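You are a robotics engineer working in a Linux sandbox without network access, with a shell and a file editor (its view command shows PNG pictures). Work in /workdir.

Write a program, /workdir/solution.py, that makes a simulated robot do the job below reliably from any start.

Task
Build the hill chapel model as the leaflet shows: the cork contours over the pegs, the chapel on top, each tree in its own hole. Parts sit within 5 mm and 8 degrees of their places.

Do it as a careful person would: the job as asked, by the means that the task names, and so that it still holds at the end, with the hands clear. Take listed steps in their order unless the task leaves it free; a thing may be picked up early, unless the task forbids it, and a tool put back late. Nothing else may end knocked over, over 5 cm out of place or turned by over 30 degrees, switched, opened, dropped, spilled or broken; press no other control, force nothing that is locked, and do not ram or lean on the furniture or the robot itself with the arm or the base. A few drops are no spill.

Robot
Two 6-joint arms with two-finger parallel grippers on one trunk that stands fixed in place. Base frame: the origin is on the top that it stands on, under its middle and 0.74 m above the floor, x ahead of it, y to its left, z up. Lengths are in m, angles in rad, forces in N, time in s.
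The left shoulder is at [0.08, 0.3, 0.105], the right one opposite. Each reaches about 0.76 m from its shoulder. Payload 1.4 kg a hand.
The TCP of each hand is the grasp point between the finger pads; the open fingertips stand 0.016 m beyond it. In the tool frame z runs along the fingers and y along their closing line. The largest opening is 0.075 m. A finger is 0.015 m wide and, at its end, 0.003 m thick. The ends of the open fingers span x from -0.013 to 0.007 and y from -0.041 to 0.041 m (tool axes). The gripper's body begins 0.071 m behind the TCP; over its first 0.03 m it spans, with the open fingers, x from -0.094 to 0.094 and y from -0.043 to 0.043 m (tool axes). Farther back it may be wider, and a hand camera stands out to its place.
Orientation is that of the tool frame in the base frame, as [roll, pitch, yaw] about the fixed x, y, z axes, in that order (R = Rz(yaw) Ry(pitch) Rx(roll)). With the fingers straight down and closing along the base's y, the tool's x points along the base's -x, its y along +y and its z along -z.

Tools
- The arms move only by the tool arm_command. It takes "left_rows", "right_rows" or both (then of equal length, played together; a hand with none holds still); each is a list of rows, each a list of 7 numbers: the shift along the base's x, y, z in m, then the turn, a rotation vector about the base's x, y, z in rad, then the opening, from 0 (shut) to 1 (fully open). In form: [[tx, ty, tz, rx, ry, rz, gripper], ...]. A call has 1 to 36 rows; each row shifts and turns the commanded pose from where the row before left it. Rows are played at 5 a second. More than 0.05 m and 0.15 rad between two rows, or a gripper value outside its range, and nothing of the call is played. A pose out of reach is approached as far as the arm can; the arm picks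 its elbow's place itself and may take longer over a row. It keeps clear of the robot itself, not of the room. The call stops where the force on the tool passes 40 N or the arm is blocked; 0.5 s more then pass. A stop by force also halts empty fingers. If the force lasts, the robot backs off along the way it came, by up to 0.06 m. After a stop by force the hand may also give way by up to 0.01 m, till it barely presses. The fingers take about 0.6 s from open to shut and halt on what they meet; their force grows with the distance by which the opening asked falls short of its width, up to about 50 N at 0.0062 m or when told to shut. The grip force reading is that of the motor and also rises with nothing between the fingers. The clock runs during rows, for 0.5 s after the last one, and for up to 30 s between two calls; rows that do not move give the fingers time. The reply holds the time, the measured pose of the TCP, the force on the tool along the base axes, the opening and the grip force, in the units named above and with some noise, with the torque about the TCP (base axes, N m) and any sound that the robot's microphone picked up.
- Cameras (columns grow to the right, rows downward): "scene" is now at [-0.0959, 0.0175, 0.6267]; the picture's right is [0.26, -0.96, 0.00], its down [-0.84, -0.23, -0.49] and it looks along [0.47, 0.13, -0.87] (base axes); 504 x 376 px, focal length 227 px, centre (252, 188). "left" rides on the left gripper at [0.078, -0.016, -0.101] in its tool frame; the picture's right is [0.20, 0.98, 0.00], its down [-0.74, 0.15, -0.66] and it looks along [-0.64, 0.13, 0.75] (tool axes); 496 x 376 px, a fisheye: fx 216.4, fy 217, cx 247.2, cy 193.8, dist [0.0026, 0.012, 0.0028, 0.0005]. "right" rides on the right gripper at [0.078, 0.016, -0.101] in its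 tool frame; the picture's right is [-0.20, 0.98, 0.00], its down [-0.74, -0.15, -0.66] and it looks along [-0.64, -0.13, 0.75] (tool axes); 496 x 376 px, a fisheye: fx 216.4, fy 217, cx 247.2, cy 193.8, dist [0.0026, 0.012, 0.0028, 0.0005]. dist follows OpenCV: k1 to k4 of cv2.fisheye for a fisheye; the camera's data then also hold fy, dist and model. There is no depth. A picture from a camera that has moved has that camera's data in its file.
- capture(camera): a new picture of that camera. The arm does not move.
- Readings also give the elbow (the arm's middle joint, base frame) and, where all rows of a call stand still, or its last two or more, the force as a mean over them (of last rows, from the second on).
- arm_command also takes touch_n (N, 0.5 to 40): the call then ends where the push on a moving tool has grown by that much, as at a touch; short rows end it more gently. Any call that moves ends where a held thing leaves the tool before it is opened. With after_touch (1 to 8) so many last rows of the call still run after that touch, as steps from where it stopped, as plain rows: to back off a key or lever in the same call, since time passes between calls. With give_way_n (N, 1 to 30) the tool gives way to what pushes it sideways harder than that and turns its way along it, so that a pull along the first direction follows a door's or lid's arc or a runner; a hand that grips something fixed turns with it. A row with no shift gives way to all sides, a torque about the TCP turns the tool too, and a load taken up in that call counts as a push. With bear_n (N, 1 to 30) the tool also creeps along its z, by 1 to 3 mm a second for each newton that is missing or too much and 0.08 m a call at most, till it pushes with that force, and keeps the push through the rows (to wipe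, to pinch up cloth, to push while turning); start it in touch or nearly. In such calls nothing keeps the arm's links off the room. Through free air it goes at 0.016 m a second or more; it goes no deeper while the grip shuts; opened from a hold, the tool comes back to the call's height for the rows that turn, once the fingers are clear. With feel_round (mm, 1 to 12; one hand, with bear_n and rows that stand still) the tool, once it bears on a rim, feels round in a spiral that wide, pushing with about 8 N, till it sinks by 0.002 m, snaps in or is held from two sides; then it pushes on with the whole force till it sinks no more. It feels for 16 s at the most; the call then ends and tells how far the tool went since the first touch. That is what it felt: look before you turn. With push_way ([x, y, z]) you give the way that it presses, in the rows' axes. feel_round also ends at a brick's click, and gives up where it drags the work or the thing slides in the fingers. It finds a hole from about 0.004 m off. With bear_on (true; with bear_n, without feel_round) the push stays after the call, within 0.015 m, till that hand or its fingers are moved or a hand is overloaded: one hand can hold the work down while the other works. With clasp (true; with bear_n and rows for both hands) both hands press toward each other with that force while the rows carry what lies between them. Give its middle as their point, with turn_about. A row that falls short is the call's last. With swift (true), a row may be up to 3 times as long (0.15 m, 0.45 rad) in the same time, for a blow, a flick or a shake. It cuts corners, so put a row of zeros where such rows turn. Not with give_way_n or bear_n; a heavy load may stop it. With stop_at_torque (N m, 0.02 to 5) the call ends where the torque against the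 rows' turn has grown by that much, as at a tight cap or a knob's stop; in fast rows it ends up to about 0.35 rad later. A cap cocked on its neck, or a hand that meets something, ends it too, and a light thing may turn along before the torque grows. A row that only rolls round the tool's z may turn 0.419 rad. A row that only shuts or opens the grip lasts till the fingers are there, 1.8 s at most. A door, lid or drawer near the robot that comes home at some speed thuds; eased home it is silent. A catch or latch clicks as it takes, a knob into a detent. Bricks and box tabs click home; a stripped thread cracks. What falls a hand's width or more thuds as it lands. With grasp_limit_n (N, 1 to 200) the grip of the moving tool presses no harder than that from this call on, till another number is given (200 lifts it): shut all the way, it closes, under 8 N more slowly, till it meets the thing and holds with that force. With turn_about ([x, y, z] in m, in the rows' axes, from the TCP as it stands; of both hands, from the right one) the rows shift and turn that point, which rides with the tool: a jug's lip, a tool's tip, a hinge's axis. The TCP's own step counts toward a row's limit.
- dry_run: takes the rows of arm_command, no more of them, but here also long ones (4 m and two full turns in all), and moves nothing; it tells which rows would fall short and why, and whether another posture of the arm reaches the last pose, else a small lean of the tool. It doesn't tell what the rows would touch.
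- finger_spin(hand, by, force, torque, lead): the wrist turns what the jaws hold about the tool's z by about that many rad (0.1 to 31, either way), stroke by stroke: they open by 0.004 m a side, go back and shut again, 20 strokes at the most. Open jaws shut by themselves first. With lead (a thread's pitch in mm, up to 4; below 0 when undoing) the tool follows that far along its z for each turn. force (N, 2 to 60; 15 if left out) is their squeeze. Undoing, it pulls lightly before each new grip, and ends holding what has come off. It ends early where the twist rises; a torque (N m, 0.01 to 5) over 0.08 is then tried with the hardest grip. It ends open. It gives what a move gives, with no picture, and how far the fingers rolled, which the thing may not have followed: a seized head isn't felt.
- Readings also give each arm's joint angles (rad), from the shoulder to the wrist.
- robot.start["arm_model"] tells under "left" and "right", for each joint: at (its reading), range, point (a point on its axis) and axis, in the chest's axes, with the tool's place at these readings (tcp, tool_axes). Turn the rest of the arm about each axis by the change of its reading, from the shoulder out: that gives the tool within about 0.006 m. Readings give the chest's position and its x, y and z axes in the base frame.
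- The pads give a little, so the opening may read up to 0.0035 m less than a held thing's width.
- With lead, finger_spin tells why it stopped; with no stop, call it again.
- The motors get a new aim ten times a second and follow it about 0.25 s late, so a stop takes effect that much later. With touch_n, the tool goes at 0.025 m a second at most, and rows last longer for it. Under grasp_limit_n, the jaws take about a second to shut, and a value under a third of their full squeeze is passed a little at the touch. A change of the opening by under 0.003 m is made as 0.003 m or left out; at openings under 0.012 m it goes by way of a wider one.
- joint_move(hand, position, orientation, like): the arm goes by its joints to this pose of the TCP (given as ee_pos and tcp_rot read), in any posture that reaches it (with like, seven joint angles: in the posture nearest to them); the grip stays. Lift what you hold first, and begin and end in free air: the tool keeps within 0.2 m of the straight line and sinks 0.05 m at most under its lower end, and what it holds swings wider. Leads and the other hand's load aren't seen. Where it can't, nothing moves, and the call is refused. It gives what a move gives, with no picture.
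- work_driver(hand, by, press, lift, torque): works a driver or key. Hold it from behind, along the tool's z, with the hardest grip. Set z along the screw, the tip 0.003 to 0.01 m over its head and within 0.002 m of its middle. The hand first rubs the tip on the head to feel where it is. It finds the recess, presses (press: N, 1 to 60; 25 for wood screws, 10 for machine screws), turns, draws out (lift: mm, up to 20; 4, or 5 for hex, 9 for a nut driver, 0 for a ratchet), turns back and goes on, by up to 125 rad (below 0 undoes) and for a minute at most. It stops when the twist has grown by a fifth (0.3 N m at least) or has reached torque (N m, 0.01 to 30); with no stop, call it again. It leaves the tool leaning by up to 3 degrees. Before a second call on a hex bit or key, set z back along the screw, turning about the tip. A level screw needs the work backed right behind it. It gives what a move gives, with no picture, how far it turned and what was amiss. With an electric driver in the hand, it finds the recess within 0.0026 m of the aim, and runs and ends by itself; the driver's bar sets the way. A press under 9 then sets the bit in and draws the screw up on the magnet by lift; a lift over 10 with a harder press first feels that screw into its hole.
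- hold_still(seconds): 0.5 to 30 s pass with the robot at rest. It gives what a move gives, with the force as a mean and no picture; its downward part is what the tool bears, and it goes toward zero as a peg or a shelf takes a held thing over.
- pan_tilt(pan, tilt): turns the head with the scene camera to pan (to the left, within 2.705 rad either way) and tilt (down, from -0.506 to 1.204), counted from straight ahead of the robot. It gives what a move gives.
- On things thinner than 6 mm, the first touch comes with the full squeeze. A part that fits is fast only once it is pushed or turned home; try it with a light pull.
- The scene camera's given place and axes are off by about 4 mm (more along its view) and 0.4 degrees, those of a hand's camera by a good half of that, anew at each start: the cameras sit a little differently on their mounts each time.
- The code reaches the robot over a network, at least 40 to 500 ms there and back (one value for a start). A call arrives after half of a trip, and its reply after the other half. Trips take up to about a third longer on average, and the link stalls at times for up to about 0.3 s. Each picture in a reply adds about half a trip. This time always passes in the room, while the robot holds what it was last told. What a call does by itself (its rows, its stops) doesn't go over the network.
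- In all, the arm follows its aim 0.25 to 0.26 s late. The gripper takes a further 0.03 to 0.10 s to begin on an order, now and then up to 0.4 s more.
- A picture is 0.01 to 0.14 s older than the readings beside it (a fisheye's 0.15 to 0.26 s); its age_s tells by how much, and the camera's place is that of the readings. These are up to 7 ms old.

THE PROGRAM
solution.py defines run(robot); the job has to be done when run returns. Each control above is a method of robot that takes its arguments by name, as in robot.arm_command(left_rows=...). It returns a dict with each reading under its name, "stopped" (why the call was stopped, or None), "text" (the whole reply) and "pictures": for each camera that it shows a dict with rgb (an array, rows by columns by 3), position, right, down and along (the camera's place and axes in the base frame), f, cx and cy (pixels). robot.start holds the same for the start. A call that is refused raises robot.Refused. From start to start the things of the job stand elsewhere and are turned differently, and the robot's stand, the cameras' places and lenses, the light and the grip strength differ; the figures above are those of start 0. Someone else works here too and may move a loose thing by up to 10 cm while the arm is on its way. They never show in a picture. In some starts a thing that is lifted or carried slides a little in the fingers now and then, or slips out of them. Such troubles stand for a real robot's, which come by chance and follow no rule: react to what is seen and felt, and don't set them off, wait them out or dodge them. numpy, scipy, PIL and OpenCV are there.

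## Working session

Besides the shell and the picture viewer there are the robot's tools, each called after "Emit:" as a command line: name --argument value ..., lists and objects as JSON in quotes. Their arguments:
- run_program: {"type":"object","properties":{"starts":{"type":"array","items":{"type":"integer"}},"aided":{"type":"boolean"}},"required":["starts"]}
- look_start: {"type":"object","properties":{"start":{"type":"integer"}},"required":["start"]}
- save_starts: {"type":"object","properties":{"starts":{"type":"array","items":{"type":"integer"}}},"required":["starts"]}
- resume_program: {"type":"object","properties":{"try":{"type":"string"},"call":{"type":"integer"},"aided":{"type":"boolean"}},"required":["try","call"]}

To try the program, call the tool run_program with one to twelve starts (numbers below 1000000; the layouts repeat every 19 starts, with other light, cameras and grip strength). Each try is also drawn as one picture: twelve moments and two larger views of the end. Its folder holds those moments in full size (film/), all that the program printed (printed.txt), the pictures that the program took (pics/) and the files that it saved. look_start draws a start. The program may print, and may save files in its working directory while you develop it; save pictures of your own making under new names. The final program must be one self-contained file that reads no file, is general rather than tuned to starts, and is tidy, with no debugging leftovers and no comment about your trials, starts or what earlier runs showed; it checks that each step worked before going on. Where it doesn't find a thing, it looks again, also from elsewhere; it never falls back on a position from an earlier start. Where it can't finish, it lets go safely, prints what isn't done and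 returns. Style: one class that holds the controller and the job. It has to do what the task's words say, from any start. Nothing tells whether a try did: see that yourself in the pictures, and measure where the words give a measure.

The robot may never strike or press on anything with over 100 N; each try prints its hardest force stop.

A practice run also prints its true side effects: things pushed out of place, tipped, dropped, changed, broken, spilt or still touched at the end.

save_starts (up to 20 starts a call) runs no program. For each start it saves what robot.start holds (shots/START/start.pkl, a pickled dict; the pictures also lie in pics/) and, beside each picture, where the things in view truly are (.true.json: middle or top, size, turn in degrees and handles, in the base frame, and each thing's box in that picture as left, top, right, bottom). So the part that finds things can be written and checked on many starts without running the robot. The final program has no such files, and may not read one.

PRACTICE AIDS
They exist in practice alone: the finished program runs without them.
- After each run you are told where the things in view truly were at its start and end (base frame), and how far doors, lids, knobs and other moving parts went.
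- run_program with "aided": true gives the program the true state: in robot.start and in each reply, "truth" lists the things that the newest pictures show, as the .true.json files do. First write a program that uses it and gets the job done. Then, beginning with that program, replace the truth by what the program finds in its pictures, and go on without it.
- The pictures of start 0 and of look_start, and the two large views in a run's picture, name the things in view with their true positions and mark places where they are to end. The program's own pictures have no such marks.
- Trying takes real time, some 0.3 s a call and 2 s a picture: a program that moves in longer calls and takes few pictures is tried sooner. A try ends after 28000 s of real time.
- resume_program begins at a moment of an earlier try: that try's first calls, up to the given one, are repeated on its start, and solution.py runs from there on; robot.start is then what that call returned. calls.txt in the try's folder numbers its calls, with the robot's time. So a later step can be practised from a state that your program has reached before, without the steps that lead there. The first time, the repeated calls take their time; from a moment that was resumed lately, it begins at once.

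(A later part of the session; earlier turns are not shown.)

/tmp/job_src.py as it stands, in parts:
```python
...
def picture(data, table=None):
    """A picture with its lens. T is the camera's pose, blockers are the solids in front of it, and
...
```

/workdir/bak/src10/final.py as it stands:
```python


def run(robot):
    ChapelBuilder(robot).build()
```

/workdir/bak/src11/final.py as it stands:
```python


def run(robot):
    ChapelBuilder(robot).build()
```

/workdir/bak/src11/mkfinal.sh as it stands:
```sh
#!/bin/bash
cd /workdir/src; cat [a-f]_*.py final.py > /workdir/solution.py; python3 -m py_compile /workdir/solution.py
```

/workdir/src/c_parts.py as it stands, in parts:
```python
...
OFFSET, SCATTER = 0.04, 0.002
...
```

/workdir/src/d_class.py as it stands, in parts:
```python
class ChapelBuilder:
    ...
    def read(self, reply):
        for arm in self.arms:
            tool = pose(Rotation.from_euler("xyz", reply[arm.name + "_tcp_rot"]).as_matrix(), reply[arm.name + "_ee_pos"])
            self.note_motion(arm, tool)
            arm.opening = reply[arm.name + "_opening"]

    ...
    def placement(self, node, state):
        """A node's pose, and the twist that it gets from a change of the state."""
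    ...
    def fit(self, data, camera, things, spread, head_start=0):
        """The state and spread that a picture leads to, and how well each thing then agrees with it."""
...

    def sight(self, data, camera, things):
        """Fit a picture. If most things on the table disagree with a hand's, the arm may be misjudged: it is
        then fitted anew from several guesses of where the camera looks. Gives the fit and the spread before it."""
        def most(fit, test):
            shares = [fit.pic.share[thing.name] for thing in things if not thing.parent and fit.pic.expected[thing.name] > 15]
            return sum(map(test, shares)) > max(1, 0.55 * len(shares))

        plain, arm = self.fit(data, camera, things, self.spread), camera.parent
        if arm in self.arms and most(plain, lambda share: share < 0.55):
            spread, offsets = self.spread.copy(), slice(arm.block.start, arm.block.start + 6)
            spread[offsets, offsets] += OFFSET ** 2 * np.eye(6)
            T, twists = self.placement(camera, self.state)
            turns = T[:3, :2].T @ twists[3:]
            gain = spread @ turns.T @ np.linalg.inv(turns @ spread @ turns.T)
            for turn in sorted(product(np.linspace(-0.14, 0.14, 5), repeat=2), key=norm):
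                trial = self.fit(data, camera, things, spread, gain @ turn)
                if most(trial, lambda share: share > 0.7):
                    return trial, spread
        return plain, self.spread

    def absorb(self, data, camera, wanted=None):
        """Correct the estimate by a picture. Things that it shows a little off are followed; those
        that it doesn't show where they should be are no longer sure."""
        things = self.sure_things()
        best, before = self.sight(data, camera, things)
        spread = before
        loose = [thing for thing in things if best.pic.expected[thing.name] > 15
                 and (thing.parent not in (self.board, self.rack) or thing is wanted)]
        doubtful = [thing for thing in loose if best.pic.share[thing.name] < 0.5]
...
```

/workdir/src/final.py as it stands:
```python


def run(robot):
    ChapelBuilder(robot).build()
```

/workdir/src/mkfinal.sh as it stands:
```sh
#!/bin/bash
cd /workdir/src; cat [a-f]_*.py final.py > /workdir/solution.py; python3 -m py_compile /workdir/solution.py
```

```bash
cd /workdir/src; cat t84.py; echo ------; cat t85.py; echo -----; cat tools.py; echo ----; cat t81.py t82.py t83.py; ls ../runs | tail -30
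```

```text
from t34 import *
D='/workdir/runs/031_start176/pics/'
def data(n):
    j=json.load(open(D+n+'.json'));j['rgb']=cv2.imread(D+n+'.png')[:,:,::-1].copy();return j
def setup():
    S=dict(S0);S['pictures']={c:data('000_'+c) for c in('scene','left','right')}
    b0=ChapelBuilder(Record(start=S0))
    for a in b0.arms:
        T=given_pose(S['pictures'][a.name])@inverse(a.camera.T);S[a.name+'_ee_pos']=T[:3,3];S[a.name+'_tcp_rot']=Rotation.from_matrix(T[:3,:3]).as_euler('xyz')
    b=ChapelBuilder(Record(start=S));b.table,b.bare=masks[False]
    for n,T in Us[176%19].items():
        if ' ' not in n: b.put_node(b.things[n],None,T,FLAT*np.repeat([.002,.01],3))
    for n,x in RACK_ROW.items(): b.put_node(b.things[n],b.rack,shift(x,0,.004),FLAT*.001)
    for st in b.stages[:4]:
        s=st[0];t=b.things[s.kind];b.put_node(t,b.board,s.T,SNUG);s.part=t
    a=b.arms[0];b.note_motion(a,a.parent.T@links(a.parked)[-1])
    return b
if __name__=='__main__':
    ims=[]
    for n in ('171_right','177_right','180_right','182_right'):
        b=setup();a=b.arms[1];d=data(n);b.note_motion(a,given_pose(d)@inverse(a.camera.T));a.opening=.07
        pic=picture(d);pic.T=b.where(a.camera);ims.append(wire(pic,b.solids(b.sure_things()),1))
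        r=b.fit(d,a.camera,b.sure_things(),b.spread);print(n,md(between(pic.T,r.pic.T)),{k:'%.0f/%.0f'%(r.pic.found[k],v) for k,v in r.pic.expected.items() if v>5})
        ims.append(wire(r.pic,b.solids(b.sure_things()),1))
    mont(ims[::2]+ims[1::2],4,.8,'/workdir/v/c55.png')
------
from t84 import *
for n in ('171_right','177_right','180_right','182_right','184_right','187_right','189_right'):
    b=setup();a=b.arms[1];d=data(n);b.note_motion(a,given_pose(d)@inverse(a.camera.T));a.opening=.07;T=b.where(a.camera);t0=time.time()
    p=b.absorb(d,a.camera);print(n,md(between(T,p.T)),{k:'%.2f'%p.share[k] for k,v in p.expected.items() if v>15 and not b.things[k].parent},[t.name for t in b.things.values() if not t.sure],'%.1fs'%(time.time()-t0))
-----
import sys,pickle,json,glob,time,os
sys.path.insert(0,'/workdir/dev')
from mont import mont
PARTS=sorted(glob.glob('/workdir/src/[a-f]_*.py'))
def source(): return ''.join(open(p).read() for p in PARTS)
open('/tmp/job_src.py','w').write(source())
exec(compile(source(),'/tmp/job_src.py','exec'))
np.set_printoptions(precision=4,suppress=True,linewidth=170)
def gam(a,g=.75): return (255*(a/255.)**g).astype(np.uint8)[:,:,::-1].copy()
def short(n): return n.replace('model ','').replace(' cork contour','').replace('chapel ','').replace('hill ','')
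def truth_of(i):
    t={}
    for f in sorted(glob.glob(f'/workdir/shots/{i}/**/*.true.json',recursive=True)):
        j=json.load(open(f));j=j['things'] if isinstance(j,dict) else j
        for x in j: t[(x['name'],tuple(x['centre']))]=x
    return list(t.values())
def true_poses(th):
    out={};trees=[]
    for t in th:
        n=short(t['name'])
        if n not in SHAPES: continue
        T=spin(Z,np.radians(t['yaw']));m=SHAPES[n].middle*[1,1,0] if n!='leaflet' else np.zeros(3)
        T[:3,3]=np.r_[t['centre'][:2],t['foot_top_z'][0]]-T[:3,:3]@m
        if n in('spruce','birch'): trees.append((t['centre'][0],n,T))
        else: out[n]=T
    trees.sort(key=lambda a:a[0])
    if len(trees)>=4 and [t[1] for t in trees[:4]]==['spruce','birch','spruce','spruce']:
        d=trees[3][2][:3,3]-trees[0][2][:3,3];R=shift(*trees[2][2][:2,3])@spin(Z,np.arctan2(d[1],d[0]));out['rack']=R
        for n,x in RACK_ROW.items(): out[n]=R@shift(x,0,.004)
    return out
def yaw_of(T): return np.degrees(np.arctan2(T[1,0],T[0,0]))
def err(name,T,U):
    f=360/FOLDS.get(name.split()[0],1);m=SHAPES[name.split()[0]].middle[None]
    return np.r_[(apply(T,m)-apply(U,m))[0]*1e3,(yaw_of(T)-yaw_of(U)+f/2)%f-f/2]
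def draw(pic,scale=2):
    im=cv2.resize(gam(pic.rgb),None,fx=scale,fy=scale,interpolation=cv2.INTER_CUBIC)
    for u,x,n in zip((pic.edges.pixel+.5)*scale-.5,pic.errors,pic.edges.noise):
        cv2.circle(im,tuple(np.round(u*16).astype(int)),8*scale//1,(255,0,0) if np.isnan(x) else (0,255,0) if abs(x)<2*n else (0,0,255),-1,cv2.LINE_AA,4)
    return im
def wire(pic,solids,scale=2,im=None,col=(0,255,255)):
    if im is None: im=cv2.resize(gam(pic.rgb),None,fx=scale,fy=scale,interpolation=cv2.INTER_CUBIC)
    for s in solids:
        for p in s.shape.pieces:
          for q in (p,*p.holes):
            P=along(apply(s.T,q.starts),apply(s.T,q.ends),np.full(len(q.starts),12))[0];u=project(pic,P).reshape(-1,12,2)
            for l in u:
                if in_frame(pic,l).any() and abs(l).max()<2000: cv2.polylines(im,[np.round(((l+.5)*scale-.5)*16).astype(np.int32)],False,col,1,cv2.LINE_AA,4)
    return im
def start_of(i): return pickle.load(open(f'/workdir/shots/{i}/start.pkl','rb'))
def load_log(run):
    d=glob.glob(f'/workdir/runs/{run}*')[0];L=pickle.load(open(d+'/log.pkl','rb'))
    files=sorted([f for f in glob.glob(d+'/pics/*.png') if not os.path.basename(f).startswith('000_')],key=lambda f:int(os.path.basename(f).split('_')[0]))
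    for n,(name,kw,r) in enumerate(L):
        for cam,p in r['pictures'].items():
            f=f'{d}/pics/000_{cam}.png' if n==0 else files.pop(0)
            assert f.endswith(cam+'.png'),(f,cam,n)
            p['rgb']=cv2.imread(f)[:,:,::-1].copy()
    return L
def all_truth(L):
    t={}
    for _,_,r in L:
        for x in r.get('truth',[]): t[(x['name'],tuple(x['centre']))]=x
    return list(t.values())
def replay_survey(run,known=None):
    L=load_log(run);b=ChapelBuilder(Record(start=L[0][2]));U=true_poses(all_truth(L));pics=[]
    for n,T in U.items():
        if known is None or n in known: b.put_node(b.things[n],None,T,FLAT*np.repeat([.002,.02],3))
    for name,kw,r in L[1:]:
        if name=='capture':
            c=kw['camera'];cam=b.scene if c=='scene' else [a for a in b.arms if a.name==c][0].camera
            pics.append(b.absorb(r['pictures'][c],cam))
        else: b.read(r)
    return b,U,pics
def md(s): return ' '.join('%.1f' % v for v in np.r_[s[:3] * 1e3, np.degrees(s[3:])])
def restore(run,n):
    b=ChapelBuilder.__new__(ChapelBuilder);b.care=1.;vars(b).update(pickle.load(open(f'/workdir/runs/{run}/state{n:03d}.pkl','rb')))
    for st in b.stages:
        for s in st: s.base=b.board
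    b.slots={name: place(b.rack, shift(x, 0, 0.004), 0.016) for name, x in RACK_ROW.items()}
    return b
def replay(b,L,a,z,hook=None):
    for n in range(a+1,z+1):
        name,kw,r=L[n]
        if name=='capture':
            c=kw['camera'];cam=b.scene if c=='scene' else [a for a in b.arms if a.name==c][0].camera
            if c!='scene' and cam.parent.held: b.loosen(cam.parent.held,SLIDE)
            if c!='scene': b.note_motion(cam.parent,given_pose(r['pictures'][c])@inverse(cam.T))
            pic=b.absorb(r['pictures'][c],cam)
            if hook: hook(n,pic,r)
        else: b.read(r)
----
# seat errors; stdin: start, then x y z yaw (mm, deg) of board, 5 contours, nave, tower, spire, then x y z of 3 spruces, 2 birches
from tools import *
K=['baseboard',*OUTLINES,'nave','tower','spire']
for line in sys.stdin:
    v=[float(x) for x in line.split()]
    if not v: continue
    assert len(v)==52,(v[0],len(v))
    th=[(k,np.array(v[1+4*i:4+4*i])/1e3,v[4+4*i]) for i,k in enumerate(K)]+[(k,np.array(v[37+3*i:40+3*i])/1e3,0) for i,k in enumerate(['spruce']*3+['birch']*2)]
    B=th[0];T=spin(Z,np.radians(B[2]));T[:3,3]=np.r_[B[1][:2],0]-T[:3,:3]@(SHAPES['baseboard'].middle*(1,1,0))
    worst=[0,0]
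    for st in stages(None):
        for s in st:
            g=apply(T@s.T,SHAPES[s.kind].middle[None])[0]
            t=min((t for t in th if t[0]==s.kind),key=lambda t:norm(t[1]-g));f=360/FOLDS.get(s.kind,1)
            worst=np.maximum(worst,[norm(t[1]-g)*1e3,0 if s.kind in TREES else abs((t[2]-B[2]+f/2)%f-f/2)])
    print(int(v[0]),'worst %.1f mm %.0f deg'%tuple(worst))
# hand pictures before each search, and the scene picture of the search
import sys,glob,os,cv2,numpy as np
sys.path.insert(0,'/workdir/dev')
from mont import mont
ims=[];labels=[]
for d in sorted(glob.glob('/workdir/runs/'+sys.argv[1])):
    F=sorted(glob.glob(d+'/pics/*.png'),key=lambda f:int(os.path.basename(f).split('_')[0]))
    for i,f in enumerate(F):
        n=int(os.path.basename(f).split('_')[0])
        if 'scene' in f and n>4:
            for g in F[i-2:i]+F[i+1:i+2]:
                ims.append(np.uint8(255*(cv2.imread(g)/255.)**.75)[:376,:496]);labels.append(d[-3:]+' '+os.path.basename(g)[:-4])
ims=[cv2.resize(i,None,fx=.5,fy=.5,interpolation=cv2.INTER_AREA) for i in ims]
mont(ims,6,1,sys.argv[2],labels)
import sys,glob,os,cv2,numpy as np
sys.path.insert(0,'/workdir/dev')
from mont import mont
d='/workdir/runs/'+sys.argv[1]
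F=sorted(glob.glob(d+'/pics/*.png'),key=lambda f:int(os.path.basename(f).split('_')[0]))
print(' '.join(os.path.basename(f)[:-4] for f in F))
F=eval('F['+sys.argv[2]+']')
mont([cv2.resize(np.uint8(255*(cv2.imread(g)/255.)**.75)[:376,:496],None,fx=.5,fy=.5,interpolation=cv2.INTER_AREA) for g in F],6,1,sys.argv[3],[os.path.basename(g)[:-4] for g in F])
028_start162
028_start163
028_start164
028_start185
028_start191
029_start161
029_start165
029_start167
029_start168
029_start169
029_start170
029_start171
029_start173
029_start174
029_start175
029_start180
029_start204
030_start161
031_start176
031_start177
031_start178
031_start179
031_start181
031_start182
031_start183
031_start184
031_start186
031_start187
031_start210
031_start223
```

```bash
cd /workdir/src; cat e_move.py f_job.py
```

```text
    # ------------------------------------------------------------------------------------- moving

    def readings_for(self, arm, T):
        """The joint readings at which the tool is truly at T."""
        return joint_angles(inverse(self.where(arm.parent)) @ T) - self.joint_errors(arm, self.state)

    def tool_at(self, arm, q):
        return self.where(arm.parent) @ links(q + self.joint_errors(arm, self.state))[..., -1, :, :]

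    def hover(self, arm, tool, lift, retreat=RETREAT):
        """The readings for a tool pose that is lifted and drawn back, but kept within easy reach."""
        q = bent(self.readings_for(arm, backed_off(tool, lift, retreat)), EASY_ELBOW)
        return np.clip(q, LOWEST + 0.04, HIGHEST - 0.04)

    def drive(self, arm, waypoints, pace=0.012, grip=None, free=True):
        """Go through joint readings, aiming ahead of each joint by its friction, which is learnt
        in free air. True unless the move was stopped."""
        commands, before, senses = [arm.command], arm.q, np.zeros(6)
        for q in waypoints:
            moving = abs(q - before) > 0.0005
            lead = arm.bias + np.sign(q - before) * moving * arm.friction * friction_lags(q)
            commands += [before + lead] * int(abs(q - before).max() > 0.1) + [q + lead]
            senses, before = np.where(moving, np.sign(q - before), senses), q
        aims = [arm.command]
        for a, b in zip(commands, commands[1:]):
            fine = links(np.linspace(a, b, 9))[:, -1]
            steps = np.array([between(A, B) for A, B in zip(fine, fine[1:])])
            count = 8 * max(norm(steps[:, :3], axis=1).max() / pace, norm(steps[:, 3:], axis=1).max() / 0.13)
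            aims += list(np.linspace(a, b, int(count) + 2)[1:])
        aims = np.array(aims + aims[-1:] * (3 if free else 1))
        poses = links(aims)[:, -1]
        arm.grip = arm.grip if grip is None else float(np.clip(grip, 0, FULL_OPENING))
        rows = [[*between(A, B).tolist(), arm.grip / FULL_OPENING] for A, B in zip(poses, poses[1:])]
        for first in range(0, len(rows), 36):
            reply = self.robot.arm_command(**{arm.name + "_rows": rows[first:first + 36]})
            self.read(reply)
            if "measured" in (reply["stopped"] or ""):
                arm.command = arm.q
                return False
            if "out of reach" in reply["text"]:
                arm.command = arm.q + commands[-1] - before
                return False
            if reply["stopped"]:
                # Other stops leave the aim on the path, as far along as the tool got.
                path = np.linspace(aims[:-1], aims[1:], 20).reshape(-1, 6)
                apart = (links(path)[:, -1] - links(arm.q)[-1]) * (0.1, 0.1, 0.1, 1)
                arm.command = path[norm(apart, axis=(1, 2)).argmin()]
                return False
        arm.command, lags = commands[-1], friction_lags(arm.q)
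        surprise = free * abs(senses) * np.clip(arm.command - arm.q - arm.bias - senses * arm.friction * lags, -0.008, 0.008)
        arm.bias += 0.35 * surprise
        arm.friction = np.clip(arm.friction + 0.1 * senses * surprise / lags, 0.6, 1.6)
        return True

    def glide(self, arm, poses, pace=0.016, **options):
        """Move the tool in straight lines through true poses."""
        path = [self.where(arm)]
        for T in poses:
            start, step = path[-1], between(path[-1], T)
            path += [nudged(start, share * step) for share in np.linspace(0, 1, int(norm(step[:3]) / 0.015) + 2)[1:]]
        return self.drive(arm, bent(self.readings_for(arm, np.array(path[1:]))), pace, **options)

    def settle(self, arm, T, point, weights, tolerance, tries=3, **options):
        """Bring the tool to pose T, as judged at a point in its frame. Each joint that moves stops a
        little at random, so only those move that gain more than that. Gives the error that remains."""
        for attempt in range(tries + 1):
            frames = self.where(arm.parent) @ links(arm.q + self.joint_errors(arm, self.state))
            here = frames[-1] @ shift(*point)
            error = weights * between(here, T @ shift(*point))
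            effects = weights[:, None] * (lever(np.eye(3), -here[:3, 3]) @ joint_twists(frames))
            effects = effects * np.array(list(product((0, 1), repeat=6)))[:, None]
            steps = np.linalg.solve(effects.swapaxes(1, 2) @ effects + 2e-5 * np.eye(6), (error @ effects)[..., None])
            risks = ((effects @ steps)[..., 0] - error) ** 2 + ((SCATTER * effects) ** 2).sum(2)
            step = steps[risks.sum(1).argmin(), :, 0]
            if norm(error) < tolerance or attempt == tries or not step.any():
                break
            if not self.drive(arm, [bent(arm.q + step)], **options):
                return np.inf
        return norm(error)

    def shove(self, arm, T, point, force):
        """Aim the tool at pose T and bear straight down at a point in its frame, then ease off."""
        frames = links(arm.q)
        rise = (lever(np.eye(3), -apply(frames[-1], point[None])[0]) @ joint_twists(frames))[2]
        aim = bent(self.readings_for(arm, T) - force * rise / STIFFNESS)
        if self.drive(arm, [aim], 0.008, free=False):
            self.drive(arm, [arm.q], 0.04, free=False)

    def clearance(self, arm, q, opening, solids, load=None, enough=0.02):
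        """How far the arm at readings q stays from things, the table and the robot; bulky parts count
        as nearer. load: a shape and its pose in the tool's frame."""
        moving = self.arm_solids(arm, q, opening)
        pairs = list(zip(moving, self.care * np.array([0, 0, 0.004, 0.008, 0.008, 0.008])))
        if load:
            pairs.append((Record(shape=load[0], T=moving[2].T @ load[1]), 0))
        fixed = solids + self.robot_solids(without=arm, parked=True)
        gaps = np.full(len(q), enough)
        for number, (solid, spare) in enumerate(pairs):
            gaps = np.minimum(gaps, apply(solid.T, solid.shape.corners)[..., 2].min(-1) - spare)
            for other in fixed + (moving[-2:] if number not in (3, 4, 5) else []):
                spare_too = spare + (0.008 * self.care if other.shape.slack is None else 2 * other.shape.slack)
                gaps = np.minimum(gaps, gap(solid.shape, solid.T, other.shape, other.T, enough + spare_too) - spare_too)
        return gaps

    def obstacles(self, *but):
        return self.solids(thing for thing in self.things.values()
                           if thing.T is not None and thing.parent not in self.arms and thing not in but)

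    def load_of(self, arm):
        return arm.held and (arm.held.shape, self.relative(arm.held, arm))

    def raised(self, q, height, tuck):
        """Readings that lift the tool to a height, drawn in by tuck or as far as the arm's length asks."""
        T = links(q)[-1]
        inward = min(tuck, max(0, norm(T[:2, 3]) - 0.22)) + np.linspace(0, 0.3, 31)
        options = joint_angles(shift(-inward * np.cos(q[0]), -inward * np.sin(q[0]), max(0, height - T[2, 3])) @ T)
        return bent(options[np.argmax(options[:, 2] > EASY_ELBOW)])

    def route(self, arm, goal, opening):
        """Waypoints to the readings goal that pass well over everything, or None."""
        things, load = self.obstacles(), self.load_of(arm)
        top = max([PEG_TOP] + [apply(solid.T, solid.shape.corners)[:, 2].max()
                               for solid in things if solid.shape.radius < 0.2])
        best = (0.0, None)
        for extra, tuck in product((0.06, 0.12, 0.2), (0, 0.07, 0.15)):
            path = [arm.q, *[self.raised(q, top + extra, tuck) for q in (arm.q, goal)], goal]
            if abs(goal - arm.q).max() < 0.35 and (extra, tuck) == (0.06, 0):
                path = [arm.q, goal]
            q = np.vstack([np.linspace(a, b, int(abs(b - a).max() / 0.04) + 2) for a, b in zip(path, path[1:])])
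            gaps = self.clearance(arm, q, opening, things, load)
            tools = links(q)[:, -1, :3, 3]
            wanted = np.min([gaps[end] - 0.002 + 0.15 * norm(tools - tools[end], axis=1) for end in (0, -1)], 0)
            margin = (gaps - np.minimum(wanted, 0.018)).min()
            if margin >= 0:
                return path[1:]
            if gaps.min() > best[0]:
                best = (gaps.min(), path[1:])
        return best[1]

    def travel(self, arm, goal, grip=None):
        """Go to the readings goal through free air, with the other arm parked; true on arrival."""
        if goal is not arm.parked and not all(self.park(other) for other in self.arms if other is not arm):
            return False
        path = self.route(arm, goal, max(arm.opening, grip or 0))
        return path is not None and self.drive(arm, path, 0.04, grip)

    def is_parked(self, arm):
        return abs(arm.q - arm.parked).max() < 0.08

    def park(self, arm):
        return self.is_parked(arm) or self.travel(arm, arm.parked)

    def view(self, arm, target, turn=0.0):
        """Take a picture of a place from well above, with the hand turned so far from facing it."""
        facing = np.arctan2(*(target - self.where(arm.parent)[:3, 3])[1::-1])
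        choices = product(np.radians(range(0, 61, 10)), np.radians(range(-90, 91, 15)), (0.17, 0.22, 0.28, 0.35))
        tilt, heading, away = np.array(list(choices)).T
        tools = shift(*target) @ spin(Z, facing + heading) @ spin(Y, -tilt) @ FINGERS_DOWN @ shift(z=-away)
        q = self.readings_for(arm, tools)
        costs = abs(heading - turn) + 2 * abs(tilt - 0.4) + 6 * away
        order = [i for i in np.argsort(costs) if leeway(q[i]) > 0.05 and tools[i, 2, 3] > 0.16][:60]
        if not order:
            return None
        clear = self.clearance(arm, q[order], FULL_OPENING, self.obstacles(), self.load_of(arm), 0.04) > 0.035
        for i in np.array(order)[clear][:3]:
            if self.travel(arm, q[i], None if arm.held else FULL_OPENING):
                arm.sighted = True
                return self.look(arm.camera)
        return None

    # ----------------------------------------------------------------------------------- handling

    def approach(self, arm, thing, grasp):
        """Bring the open hand over a part, following it if it has been moved. Gives the tool's pose
        in the part's frame, or None. An arm that is new to the work first learns its errors from well above."""
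        if not arm.sighted:
            self.view(arm, self.middle_of(thing))
        for _ in range(3):
            depth = self.depth_of(thing)
            cost, turn = self.ways(arm, thing.kind, grasp, self.where(thing), depth, self.obstacles(thing), False, 0.3)
            tool = self.where(thing) @ turn[0] @ grasp.T[0]
            opening = grasp.width[0] + 2 * grasp.play[0]
            if np.isinf(cost[0]) or not self.travel(arm, self.hover(arm, tool, rise(depth)), opening):
                return None
            self.look(arm.camera, thing)
            if thing not in self.sure_things():
                return None
            if (abs(between(tool, self.where(thing) @ turn[0] @ grasp.T[0])) < 3 * BOUNDS).all():
                return turn[0] @ grasp.T[0]
        return None

    def reach_in(self, arm, thing, hold, lift):
        """Lower the fingers to the pose hold in a part's frame; true if they get there."""
        pads, weights = 0.01 * Z, np.array([1, 1, 1, 0.05, 0.05, 0.03])
        before = self.where(thing) @ hold
        if not self.glide(arm, [backed_off(before, lift, 0)]):
            return False
        self.look(arm.camera, thing)
        tool = self.where(thing) @ hold
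        return (thing in self.sure_things() and (abs(between(before, tool)) < 2 * BOUNDS).all()
                and self.settle(arm, backed_off(tool, lift, 0), pads, weights * (1, 1, 0.4, 1, 1, 1), 0.002, 2) < 0.004
                and self.glide(arm, [tool]) and self.settle(arm, tool, pads, weights, 0.0015, 2) < 0.004)

    def pinch(self, arm, thing, hold, grasp):
        """Shut the fingers on a part; true if they stop at its width."""
        if not (self.drive(arm, [], grip=0) and -0.006 < arm.opening - grasp.width[0] < 0.004):
            self.loosen(thing, JOLT * thing.freedom)
            return False
        # The pads centre the part and, unless it is round, turn it square to themselves.
        drift = between(np.eye(4), self.relative(thing, arm) @ hold) * (1, 0, 1, 0.5, 1, 0.5)
        square = hold if thing.kind in TREES else grasp.T[0]
        doubt = 1.5 * SLIDE + JOLT * (2.5 * norm(between(hold, square)[3:]) + (not self.is_upright(thing)))
        self.put_node(thing, arm, nudged(np.eye(4), drift) @ inverse(square), doubt)
        arm.held, arm.width = thing, arm.opening
        return True

    def drag(self, arm, thing, tow):
        """Pull a contour along by the fingertips in its window, then leave it to be looked for."""
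        T, start = self.where(thing), self.where(arm)
        end, down = T @ tow.tool, shift(z=-0.006)
        self.glide(arm, [down @ start, down @ end], 0.008, free=False)
        self.glide(arm, [shift(*0.005 * unit((start - end)[:3, 3])) @ self.where(arm)], free=False)
        self.put_node(thing, None, laid_down(thing.kind, T @ tow.end), JOLT * FLAT)
        thing.sure = False

    def perform(self, move):
        """Make a planned move; the arm ends clear of the part, with an empty hand."""
        arm, thing, grasp = move.arm, move.thing, move.grasp
        hold, lift = self.approach(arm, thing, grasp), rise(self.depth_of(thing))
        if hold is None:
            return
        posture, there = self.readings_for(arm, self.where(thing) @ hold), self.reach_in(arm, thing, hold, lift)
        if there and move.tow:
            self.drag(arm, thing, move.tow)
            self.withdraw(arm, lift + 0.006)
        elif there and self.pinch(arm, thing, hold, grasp):
            self.withdraw(arm, lift)
            for _ in range(2):
                if self.holds(arm):
                    self.put(arm, grasp, move.target)
            if self.holds(arm):
                self.set_aside(arm, grasp, move.seat)
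        else:
            arm.fumbles.append(posture)
            self.withdraw(arm, lift, grasp.width[0] + 2 * grasp.play[0])
            self.look(arm.camera, thing)

    def holds(self, arm):
        """Whether the hand still holds its part; one that has slipped out counts as lost."""
        if arm.held and arm.opening < arm.width - 0.007:
            self.lose(arm)
        return bool(arm.held)

    def lose(self, arm):
        thing, arm.held = arm.held, None
        self.put_node(thing, None, self.where(thing), JOLT)
        thing.sure = False

    def withdraw(self, arm, lift, opening=None):
        """Lift the hand and draw it back; with an opening, the fingers go there first."""
        if opening is not None:
            self.drive(arm, [], grip=opening)
        tool = self.where(arm)
        self.glide(arm, [backed_off(tool, lift, 0), self.tool_at(arm, self.hover(arm, tool, lift))], free=False)

    def watch(self, arm, slide=1.0):
< truncated lines 268-274 >
... not thing.sure and self.search(thing, [pic]):
            self.look(arm.camera, thing)
        seen, thing.sure = thing.sure, True
        return seen

    def carry(self, arm, grasp, target):
        """Bring the held part over a place. Gives that place, turned as suits the hand, with the height
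        from which the part may be let fall; or None."""
        thing, base = arm.held, target.base
        for _ in range(4):
            hold = Record(**{**vars(grasp), "T": self.relative(arm, thing)[None]})
            cost, variant = self.ways(arm, thing.kind, hold, self.goal_of(target), target.mouth, self.obstacles(), True, 0)
            turned = place(base, target.T @ pose(variant[0, :3, :3]), target.mouth, drop=variant[0, 2, 3])
            tool = self.goal_of(turned) @ hold.T[0]
            if np.isinf(cost[0]):
                return None
            arrived = self.travel(arm, self.hover(arm, tool, rise(target.mouth)))
            if not (self.watch(arm, 2) or (arm.held and not base)):
                return None
            if base and not base.sure:
                if not self.find(base):
                    return None
            elif arrived and (abs(between(tool, self.goal_of(turned) @ self.relative(arm, thing))) < 2 * BOUNDS).all():
                return turned
        return None

    def lower(self, arm, target):
        """Line the held part up over a place and bring it down; true once it is on."""
        thing, base, mouth, trim = arm.held, target.base, target.mouth, np.zeros(3)

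        def steer(height, z_weight, tolerance, tries, **options):
            weights = np.array([1, 1, z_weight, 0.03, 0.03, 0.03 * (thing.kind not in TREES) + 0.003])
            return self.settle(arm, tool(height), self.relative(thing, arm)[:3, 3], weights, tolerance, tries, **options)

        def tool(height):
            return pose(position=trim + height * Z) @ self.goal_of(target) @ self.relative(arm, thing)

        def in_sight(slide):
            return self.watch(arm, slide) and (not base or base.sure)

        def sink(height, forces):
            self.glide(arm, [tool(height - 0.003)], 0.008, free=False)
            for force in forces:
                if between(tool(height), self.where(arm))[2] > 0.0025:
                    self.shove(arm, tool(height), self.relative(thing, arm)[:3, 3], force)

        for share in (1, 0, 1.7, -0.7, 0):
            self.glide(arm, [tool(mouth + 0.007)])
            seen = in_sight(1)
            if arm.held and not base:
                steer(0.003, 1, 0.0015, 2)
                steer(0, 1, 0.001, 1, free=False)
                return self.holds(arm)
            if not seen:
                return False
            steer(mouth + 0.003, 0.5, 0.001, 2)
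            if not in_sight(0.3):
                return False
            steer(mouth + 0.0025, 0.4, 0.0007, 4)
            steer(mouth - 0.004, 0.4, 0, 1, free=False)
            sink(max(mouth - 0.012, 0), (4, 8))
            self.loosen(base, FLAT * BOUNDS / 4)
            self.loosen(arm, 2 * DRIFT)
            # A hand that gives way sideways may have swung the part about the pads.
            if not in_sight(1 + np.r_[0, 0, 0, Y] * norm(between(tool(0), self.where(arm))[:2]) / 0.0012):
                return False
            offset = misfit(thing.kind, self.where(thing), pose(position=trim) @ self.goal_of(target))
            if mouth - offset[2] > max(0.004, 1.5 * norm(offset[:2])) and norm(offset[3:5]) < 0.15:
                if offset[2] > target.drop + 0.004:
                    sink(target.drop, (5, 10, 15))
                self.loosen(base, FLAT * BOUNDS / 3)
                return True
            # The part rests on the mouth; if it seems higher or lower, its distance from the camera is misjudged.
            ray = unit((self.where(thing) - self.where(arm.camera))[:3, 3])
            trim = share * ray * np.clip((offset[2] + trim[2] - mouth) * ray[2] / (ray[2] ** 2 + 0.05), -0.004, 0.004)
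            self.glide(arm, [backed_off(self.where(arm), mouth + 0.007 - offset[2], 0)], free=False)
        return False

    def put(self, arm, grasp, target):
        """Put the held part in a place; true once it is let go."""
        thing, target = arm.held, self.carry(arm, grasp, target)
        if not target:
            return False
        on = self.lower(arm, target)
        offset = misfit(thing.kind, self.where(thing), self.goal_of(target))
        lift, height = max(rise(target.mouth) - max(offset[2], 0), 0), np.clip(offset[2], 0, target.mouth)
        if not on:
            arm.fumbles.append(arm.q)
            self.withdraw(arm, lift)
            return False
        arm.held = None
        self.withdraw(arm, lift, grasp.width[0] + RELEASE * grasp.play[0])
        if target.base:
            self.inspect(arm, thing, target, height)
        else:
            self.put_node(thing, None, shift(*offset[:2]) @ target.T, BOUNDS / 2 * (FLAT if target.T[2, 2] > 0.9 else 1))
            thing.sure = thing.kind not in TREES
        return True

    def inspect(self, arm, thing, target, highest):
        """See how far down into its place a part has come."""
        data, trials = self.snap(arm.camera), []
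        sigmas = np.array([0.0006, 0.0006, 0.002, 0.025, 0.025, 0.015])
        for height in np.arange(0, highest + 0.005, 0.005):
            self.put_node(thing, target.base, target.T @ shift(z=height), sigmas)
            share = self.fit(data, arm.camera, self.sure_things(), self.spread).pic.share[thing.name]
            trials.append((share if height else max(share, 0.3), -height))
        self.put_node(thing, target.base, target.T @ shift(z=-max(trials)[1]), sigmas)
        self.absorb(data, arm.camera, thing)

    def press(self, thing, seat):
        """Push a contour that hangs on the pegs down, with a finger on either side of them."""
        goal, others = self.goal_of(seat), self.obstacles(thing)
        costs = np.array([self.ways(arm, thing.kind, PRESSES, goal, 0.02, others, False, 0.5)[0] for arm in self.arms])
        number, way = np.unravel_index(costs.argmin(), costs.shape)
        arm, tool, lift = self.arms[number], goal @ PRESSES.T[way], rise(seat.mouth)
        above = self.readings_for(arm, backed_off(tool, lift, 0.02))
        if np.isfinite(costs.min()) and self.travel(arm, above, PRESSES.width[way]):
            self.look(arm.camera)
            if thing.sure and self.board.sure:
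                tool = self.goal_of(seat) @ PRESSES.T[way]
                self.glide(arm, [backed_off(tool, lift, 0)])
                self.glide(arm, [backed_off(tool, -0.002, 0)], 0.008, free=False)
                self.shove(arm, tool, 0.016 * Z, 12)
                self.glide(arm, [backed_off(tool, lift, 0), backed_off(tool, lift, 0.02)], free=False)
                self.loosen(self.board, FLAT * BOUNDS / 3)
                self.inspect(arm, thing, seat, seat.mouth)

    def set_aside(self, arm, grasp, seat):
        """Get rid of a held part that can't go on its seat as it is held. A tree goes back to the rack."""
        thing = arm.held
        if thing.kind in TREES:
            self.put(arm, grasp, self.slots[thing.name])
        if self.holds(arm):
            hold = Record(**{**vars(grasp), "T": self.relative(arm, thing)[None]})
            takes = np.array([[0 if other is arm else np.inf] for other in self.arms])
            spot = self.relay(thing, seat, hold, takes, self.obstacles())[1]
            if spot is None or not self.put(arm, grasp, place(None, spot)):
                self.let_go(arm)

    def let_go(self, arm):
        """Lower what a hand holds till it or the hand is about to touch something, and leave it there."""
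        if self.holds(arm):
            tools = shift(z=-np.arange(0, 0.4, 0.003)) @ self.where(arm)
            gaps = self.clearance(arm, self.readings_for(arm, tools), arm.opening, self.obstacles(), self.load_of(arm))
            self.glide(arm, [tools[np.argmax(gaps < 0.002)]], free=False)
            self.lose(arm)
            self.withdraw(arm, 0.02, arm.width + 0.012)

    # ------------------------------------------------------------------------------------ the job

    def nearest_arm(self, point):
        return min(self.arms, key=lambda arm: norm(self.where(arm.parent)[:3, 3] - point))

    def middle_of(self, thing):
        return apply(self.where(thing), thing.shape.middle[None])[0]

    def find(self, thing):
        """Look for a thing from where the cameras are, then from the hands, outward from where it was."""
        thing.sought += 1
        pics = [self.look(self.scene)] + [self.look(arm.camera) for arm in self.arms if not self.is_parked(arm)]
        if self.search(thing, pics) or thing.kind == "leaflet":
            return thing.sure
        last = thing if thing.T is not None else self.board
        centre = self.middle_of(last)[:2] if last.T is not None else GRID[self.table].mean(0)
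        targets = GRID[::10, ::10][self.table[::10, ::10]]
        for number in range(14):
            if not len(targets):
                break
            target = targets[norm(targets - centre, axis=1).argmin()]
            targets = targets[norm(targets - target, axis=1) > 0.1 * (number > 0) - 0.01]
            viewer = next((arm for arm in self.arms if arm.held), self.nearest_arm(np.r_[target, 0]))
            pic = self.view(viewer, np.r_[target, 0.02], (0.7, -0.7, 0)[number % 3])
            pics += [pic] if pic else []
            if pic and self.search(thing, pics[-3:]):
                return True
        return False

    def locate(self, *needed):
        """Look for whatever has left its place; true if the needed things are all found."""
        for thing in self.things.values():
            if not thing.sure and (thing in needed or thing.sought < 3):
                self.find(thing)
        return all(thing in self.sure_things() for thing in needed)

    def survey(self):
        """Find the table and the large things from the head, then the small ones from a hand."""
        def scene(data):
            pic = picture(data)
            pic.blockers = self.robot_solids()
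            prepare_search(pic, pic.blockers)
            return pic

        pics = [scene(self.robot.start["pictures"]["scene"])]
        for arm in self.arms:
            self.drive(arm, [arm.parked], 0.04)
        data = self.snap(self.scene)
        pics.append(scene(data))
        self.table, self.bare = table_cells(pics)
        for name, slot in self.slots.items():
            self.put_node(self.things[name], self.rack, slot.T, [0.0005, 0.0005, 0.0005, 0.02, 0.02, 0])
        for name in ("baseboard", "leaflet", *OUTLINES, "rack"):
            self.search(self.things[name], pics)
        pics = [self.absorb(data, self.scene)]
        for thing, turn in ((self.board, 0), (self.rack, 0.7), (self.rack, -0.7)):
            if thing.sure or self.find(thing):
                pics.append(self.view(self.nearest_arm(self.where(self.board)[:3, 3]), self.middle_of(thing), turn))
        for thing in self.things.values():
            if thing.sure or self.search(thing, [pic for pic in pics if pic]) or self.find(thing):
                footprint = grown(hull_of(np.c_[cells_at(apply(self.where(thing), thing.shape.corners))]), 0.012)
                self.table = hull_of(np.argwhere(self.table | footprint & (thing.kind != "leaflet")))
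                self.bare |= footprint & (thing.kind in GRASPS)

    def sits(self, thing, seat):
        """Whether a part is seen on its seat; if so, it counts as part of the model from now on."""
        T = self.relative(thing, self.board)
        if (abs(misfit(thing.kind, T, seat.T)) < BOUNDS * ((1, 1, 1.4, 1.8, 1.8, 1) if thing.kind in TREES else 1)).all():
            square = max(seat.T @ likenesses(thing.kind), key=lambda turned: turned[:3, 0] @ T[:3, 0])
            self.put_node(thing, self.board, *((T, BOUNDS / 4) if thing.kind in TREES else (square, SNUG)))
            seat.part = thing
        return seat.part is thing

    def mount(self, thing, seat):
        """Get a part onto its seat; true once it is seen to sit there."""
        turns = [0, 0.7, -0.7]
        for arm in self.arms:
            arm.fumbles = []
        for attempt in range(16):
            if not self.locate(self.board, thing, thing.parent or thing):
                return False
            if self.sits(thing, seat):
                return True
            offset = misfit(thing.kind, self.where(thing), self.goal_of(seat))
            nearly = (abs(offset * FLAT) < 2 * BOUNDS).all() and offset[2] < seat.mouth
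            if nearly and thing.kind in OUTLINES and attempt % 3:
                self.press(thing, seat)
            elif nearly and thing.kind not in OUTLINES and attempt % 2:
                self.loosen(thing, BOUNDS / 2)
                self.view(self.nearest_arm(self.middle_of(thing)), self.middle_of(thing), 0.7)
            elif move := self.next_move(thing, seat):
                self.perform(move)
            elif turns:
                self.view(self.nearest_arm(self.middle_of(thing)), self.middle_of(thing), turns.pop(0))
            else:
                break
        return False

    def open_seats(self):
        """The empty seats of the first step that has any."""
        return next(filter(None, ([seat for seat in stage if not seat.part] for stage in self.stages)), [])

    def review(self):
        """Look the finished model over; the seat of a part that isn't seen there is open again."""
        middle = self.middle_of(self.board)
        pics = [pic for turn in (0.8, -0.8) if (pic := self.view(self.nearest_arm(middle), middle, turn))]
        for seat in [seat for stage in self.stages for seat in stage if seat.kind not in OUTLINES]:
            found, expected = [sum(counts.get(seat.part.name, 0) for counts in both) for both in
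                               ([pic.found for pic in pics], [pic.expected for pic in pics])]
            if found < 0.3 * expected - 4:
                seat.part.sure, seat.part = False, None

    def assemble(self):
        """Fill the seats step by step and review the result; give up at the third setback."""
        setbacks = 0
        while self.open_seats() and setbacks < 3:
            if not self.mount(*self.choose(self.open_seats())):
                setbacks += 1
            elif not self.open_seats():
                self.review()
                setbacks += bool(self.open_seats())

    def build(self):
        """Do the whole job, and tell what is left if it can't be finished."""
        try:
            self.survey()
            self.assemble()
        except Exception as error:
            print("The work was broken off:", repr(error))
        for arm in self.arms:
            self.let_go(arm)
            self.park(arm)
        missing = [seat.name for stage in self.stages for seat in stage if not seat.part]
        print("Not done: " + ", ".join(missing) if missing else "The model is built.")
```

```bash
cd /workdir/src; export OMP_NUM_THREADS=1; python3 - <<'E'
s=open('d_class.py').read()
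a=s.index('    def sight(self');b=s.index('    def absorb(self')
new='''    def sight(self, data, camera, things):
        """Fit a picture. If most things on the table disagree with a hand's, the arm may be misjudged: it is
        then fitted anew from several guesses of where the camera looks. Gives the fit and the spread before it."""
        def shares(fit):
            return np.array([fit.pic.share[thing.name] for thing in things
                             if not thing.parent and fit.pic.expected[thing.name] > 15])

        def most(flags):
            return flags.sum() > max(1, 0.55 * len(flags))

        plain, arm = self.fit(data, camera, things, self.spread), camera.parent
        if arm not in self.arms or not most(shares(plain) < 0.55):
            return plain, self.spread
        spread, offsets, trials = self.spread.copy(), slice(arm.block.start, arm.block.start + 6), []
        spread[offsets, offsets] += OFFSET ** 2 * np.eye(6)
        T, twists = self.placement(camera, self.state)
        turns = T[:3, :2].T @ twists[3:]
        gain = spread @ turns.T @ np.linalg.inv(turns @ spread @ turns.T)
        for turn in sorted(product(np.linspace(-0.14, 0.14, 5), repeat=2), key=norm):
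            trial = self.fit(data, camera, things, spread, gain @ turn)
            if most(shares(trial) > 0.7):
                trials.append(trial)
                if shares(trial).min() > 0.55:
                    break
        return (max(trials, key=lambda fit: shares(fit).mean()), spread) if trials else (plain, self.spread)

'''
open('d_class.py','w').write(s[:a]+new+s[b:])
E
python3 t85.py
```

```text
171_right -7.3 4.8 5.4 2.7 -4.9 0.0 {'baseboard': '0.85', 'leaflet': '0.82', 'smallest': '0.99', 'rack': '0.97', 'tower': '0.71', 'spire': '0.98', 'nave': '0.93'} [] 1.1s
177_right -11.4 7.6 1.2 2.9 -4.8 -0.4 {'baseboard': '0.92', 'leaflet': '1.00', 'smallest': '0.82', 'rack': '0.84', 'spire': '0.97', 'nave': '0.90'} [] 0.4s
180_right -11.9 12.7 3.6 4.0 -3.4 -0.4 {'baseboard': '0.91', 'smallest': '0.96', 'rack': '0.88', 'tower': '0.91', 'spire': '0.99', 'nave': '0.89'} [] 1.1s
182_right -15.7 14.6 -1.4 4.4 -3.0 -0.3 {'baseboard': '0.88', 'leaflet': '0.79', 'smallest': '0.96', 'rack': '0.92', 'tower': '0.70', 'spire': '0.86', 'nave': '0.93'} [] 0.5s
184_right -10.9 6.5 3.1 2.3 -5.3 -0.2 {'baseboard': '0.92', 'smallest': '0.96', 'rack': '0.82', 'spire': '0.94', 'nave': '0.99'} [] 1.1s
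187_right -12.4 12.5 -0.4 3.7 -3.6 -0.4 {'baseboard': '0.93', 'smallest': '0.94', 'rack': '0.94', 'tower': '0.86', 'spire': '0.95', 'nave': '0.90'} [] 2.3s
189_right -18.6 15.6 -2.9 4.6 -2.7 -0.4 {'baseboard': '0.89', 'leaflet': '0.60', 'smallest': '0.92', 'rack': '0.85', 'tower': '0.94', 'spire': '0.92', 'nave': '0.88'} [] 1.2s
```

```bash
cd /workdir/src; cp /workdir/solution.py /workdir/bak/solution_031.py; ./mkfinal.sh; awk 'length>125{print FILENAME": "FNR": "length}' /workdir/solution.py; wc -l /workdir/solution.py; mkdir -p /workdir/bak/src12; cp [a-f]_*.py final.py /workdir/bak/src12/; python3 -m pyflakes /workdir/solution.py 2>&1 | head
```

```text
1986 /workdir/solution.py
python3.13: No module named pyflakes
```

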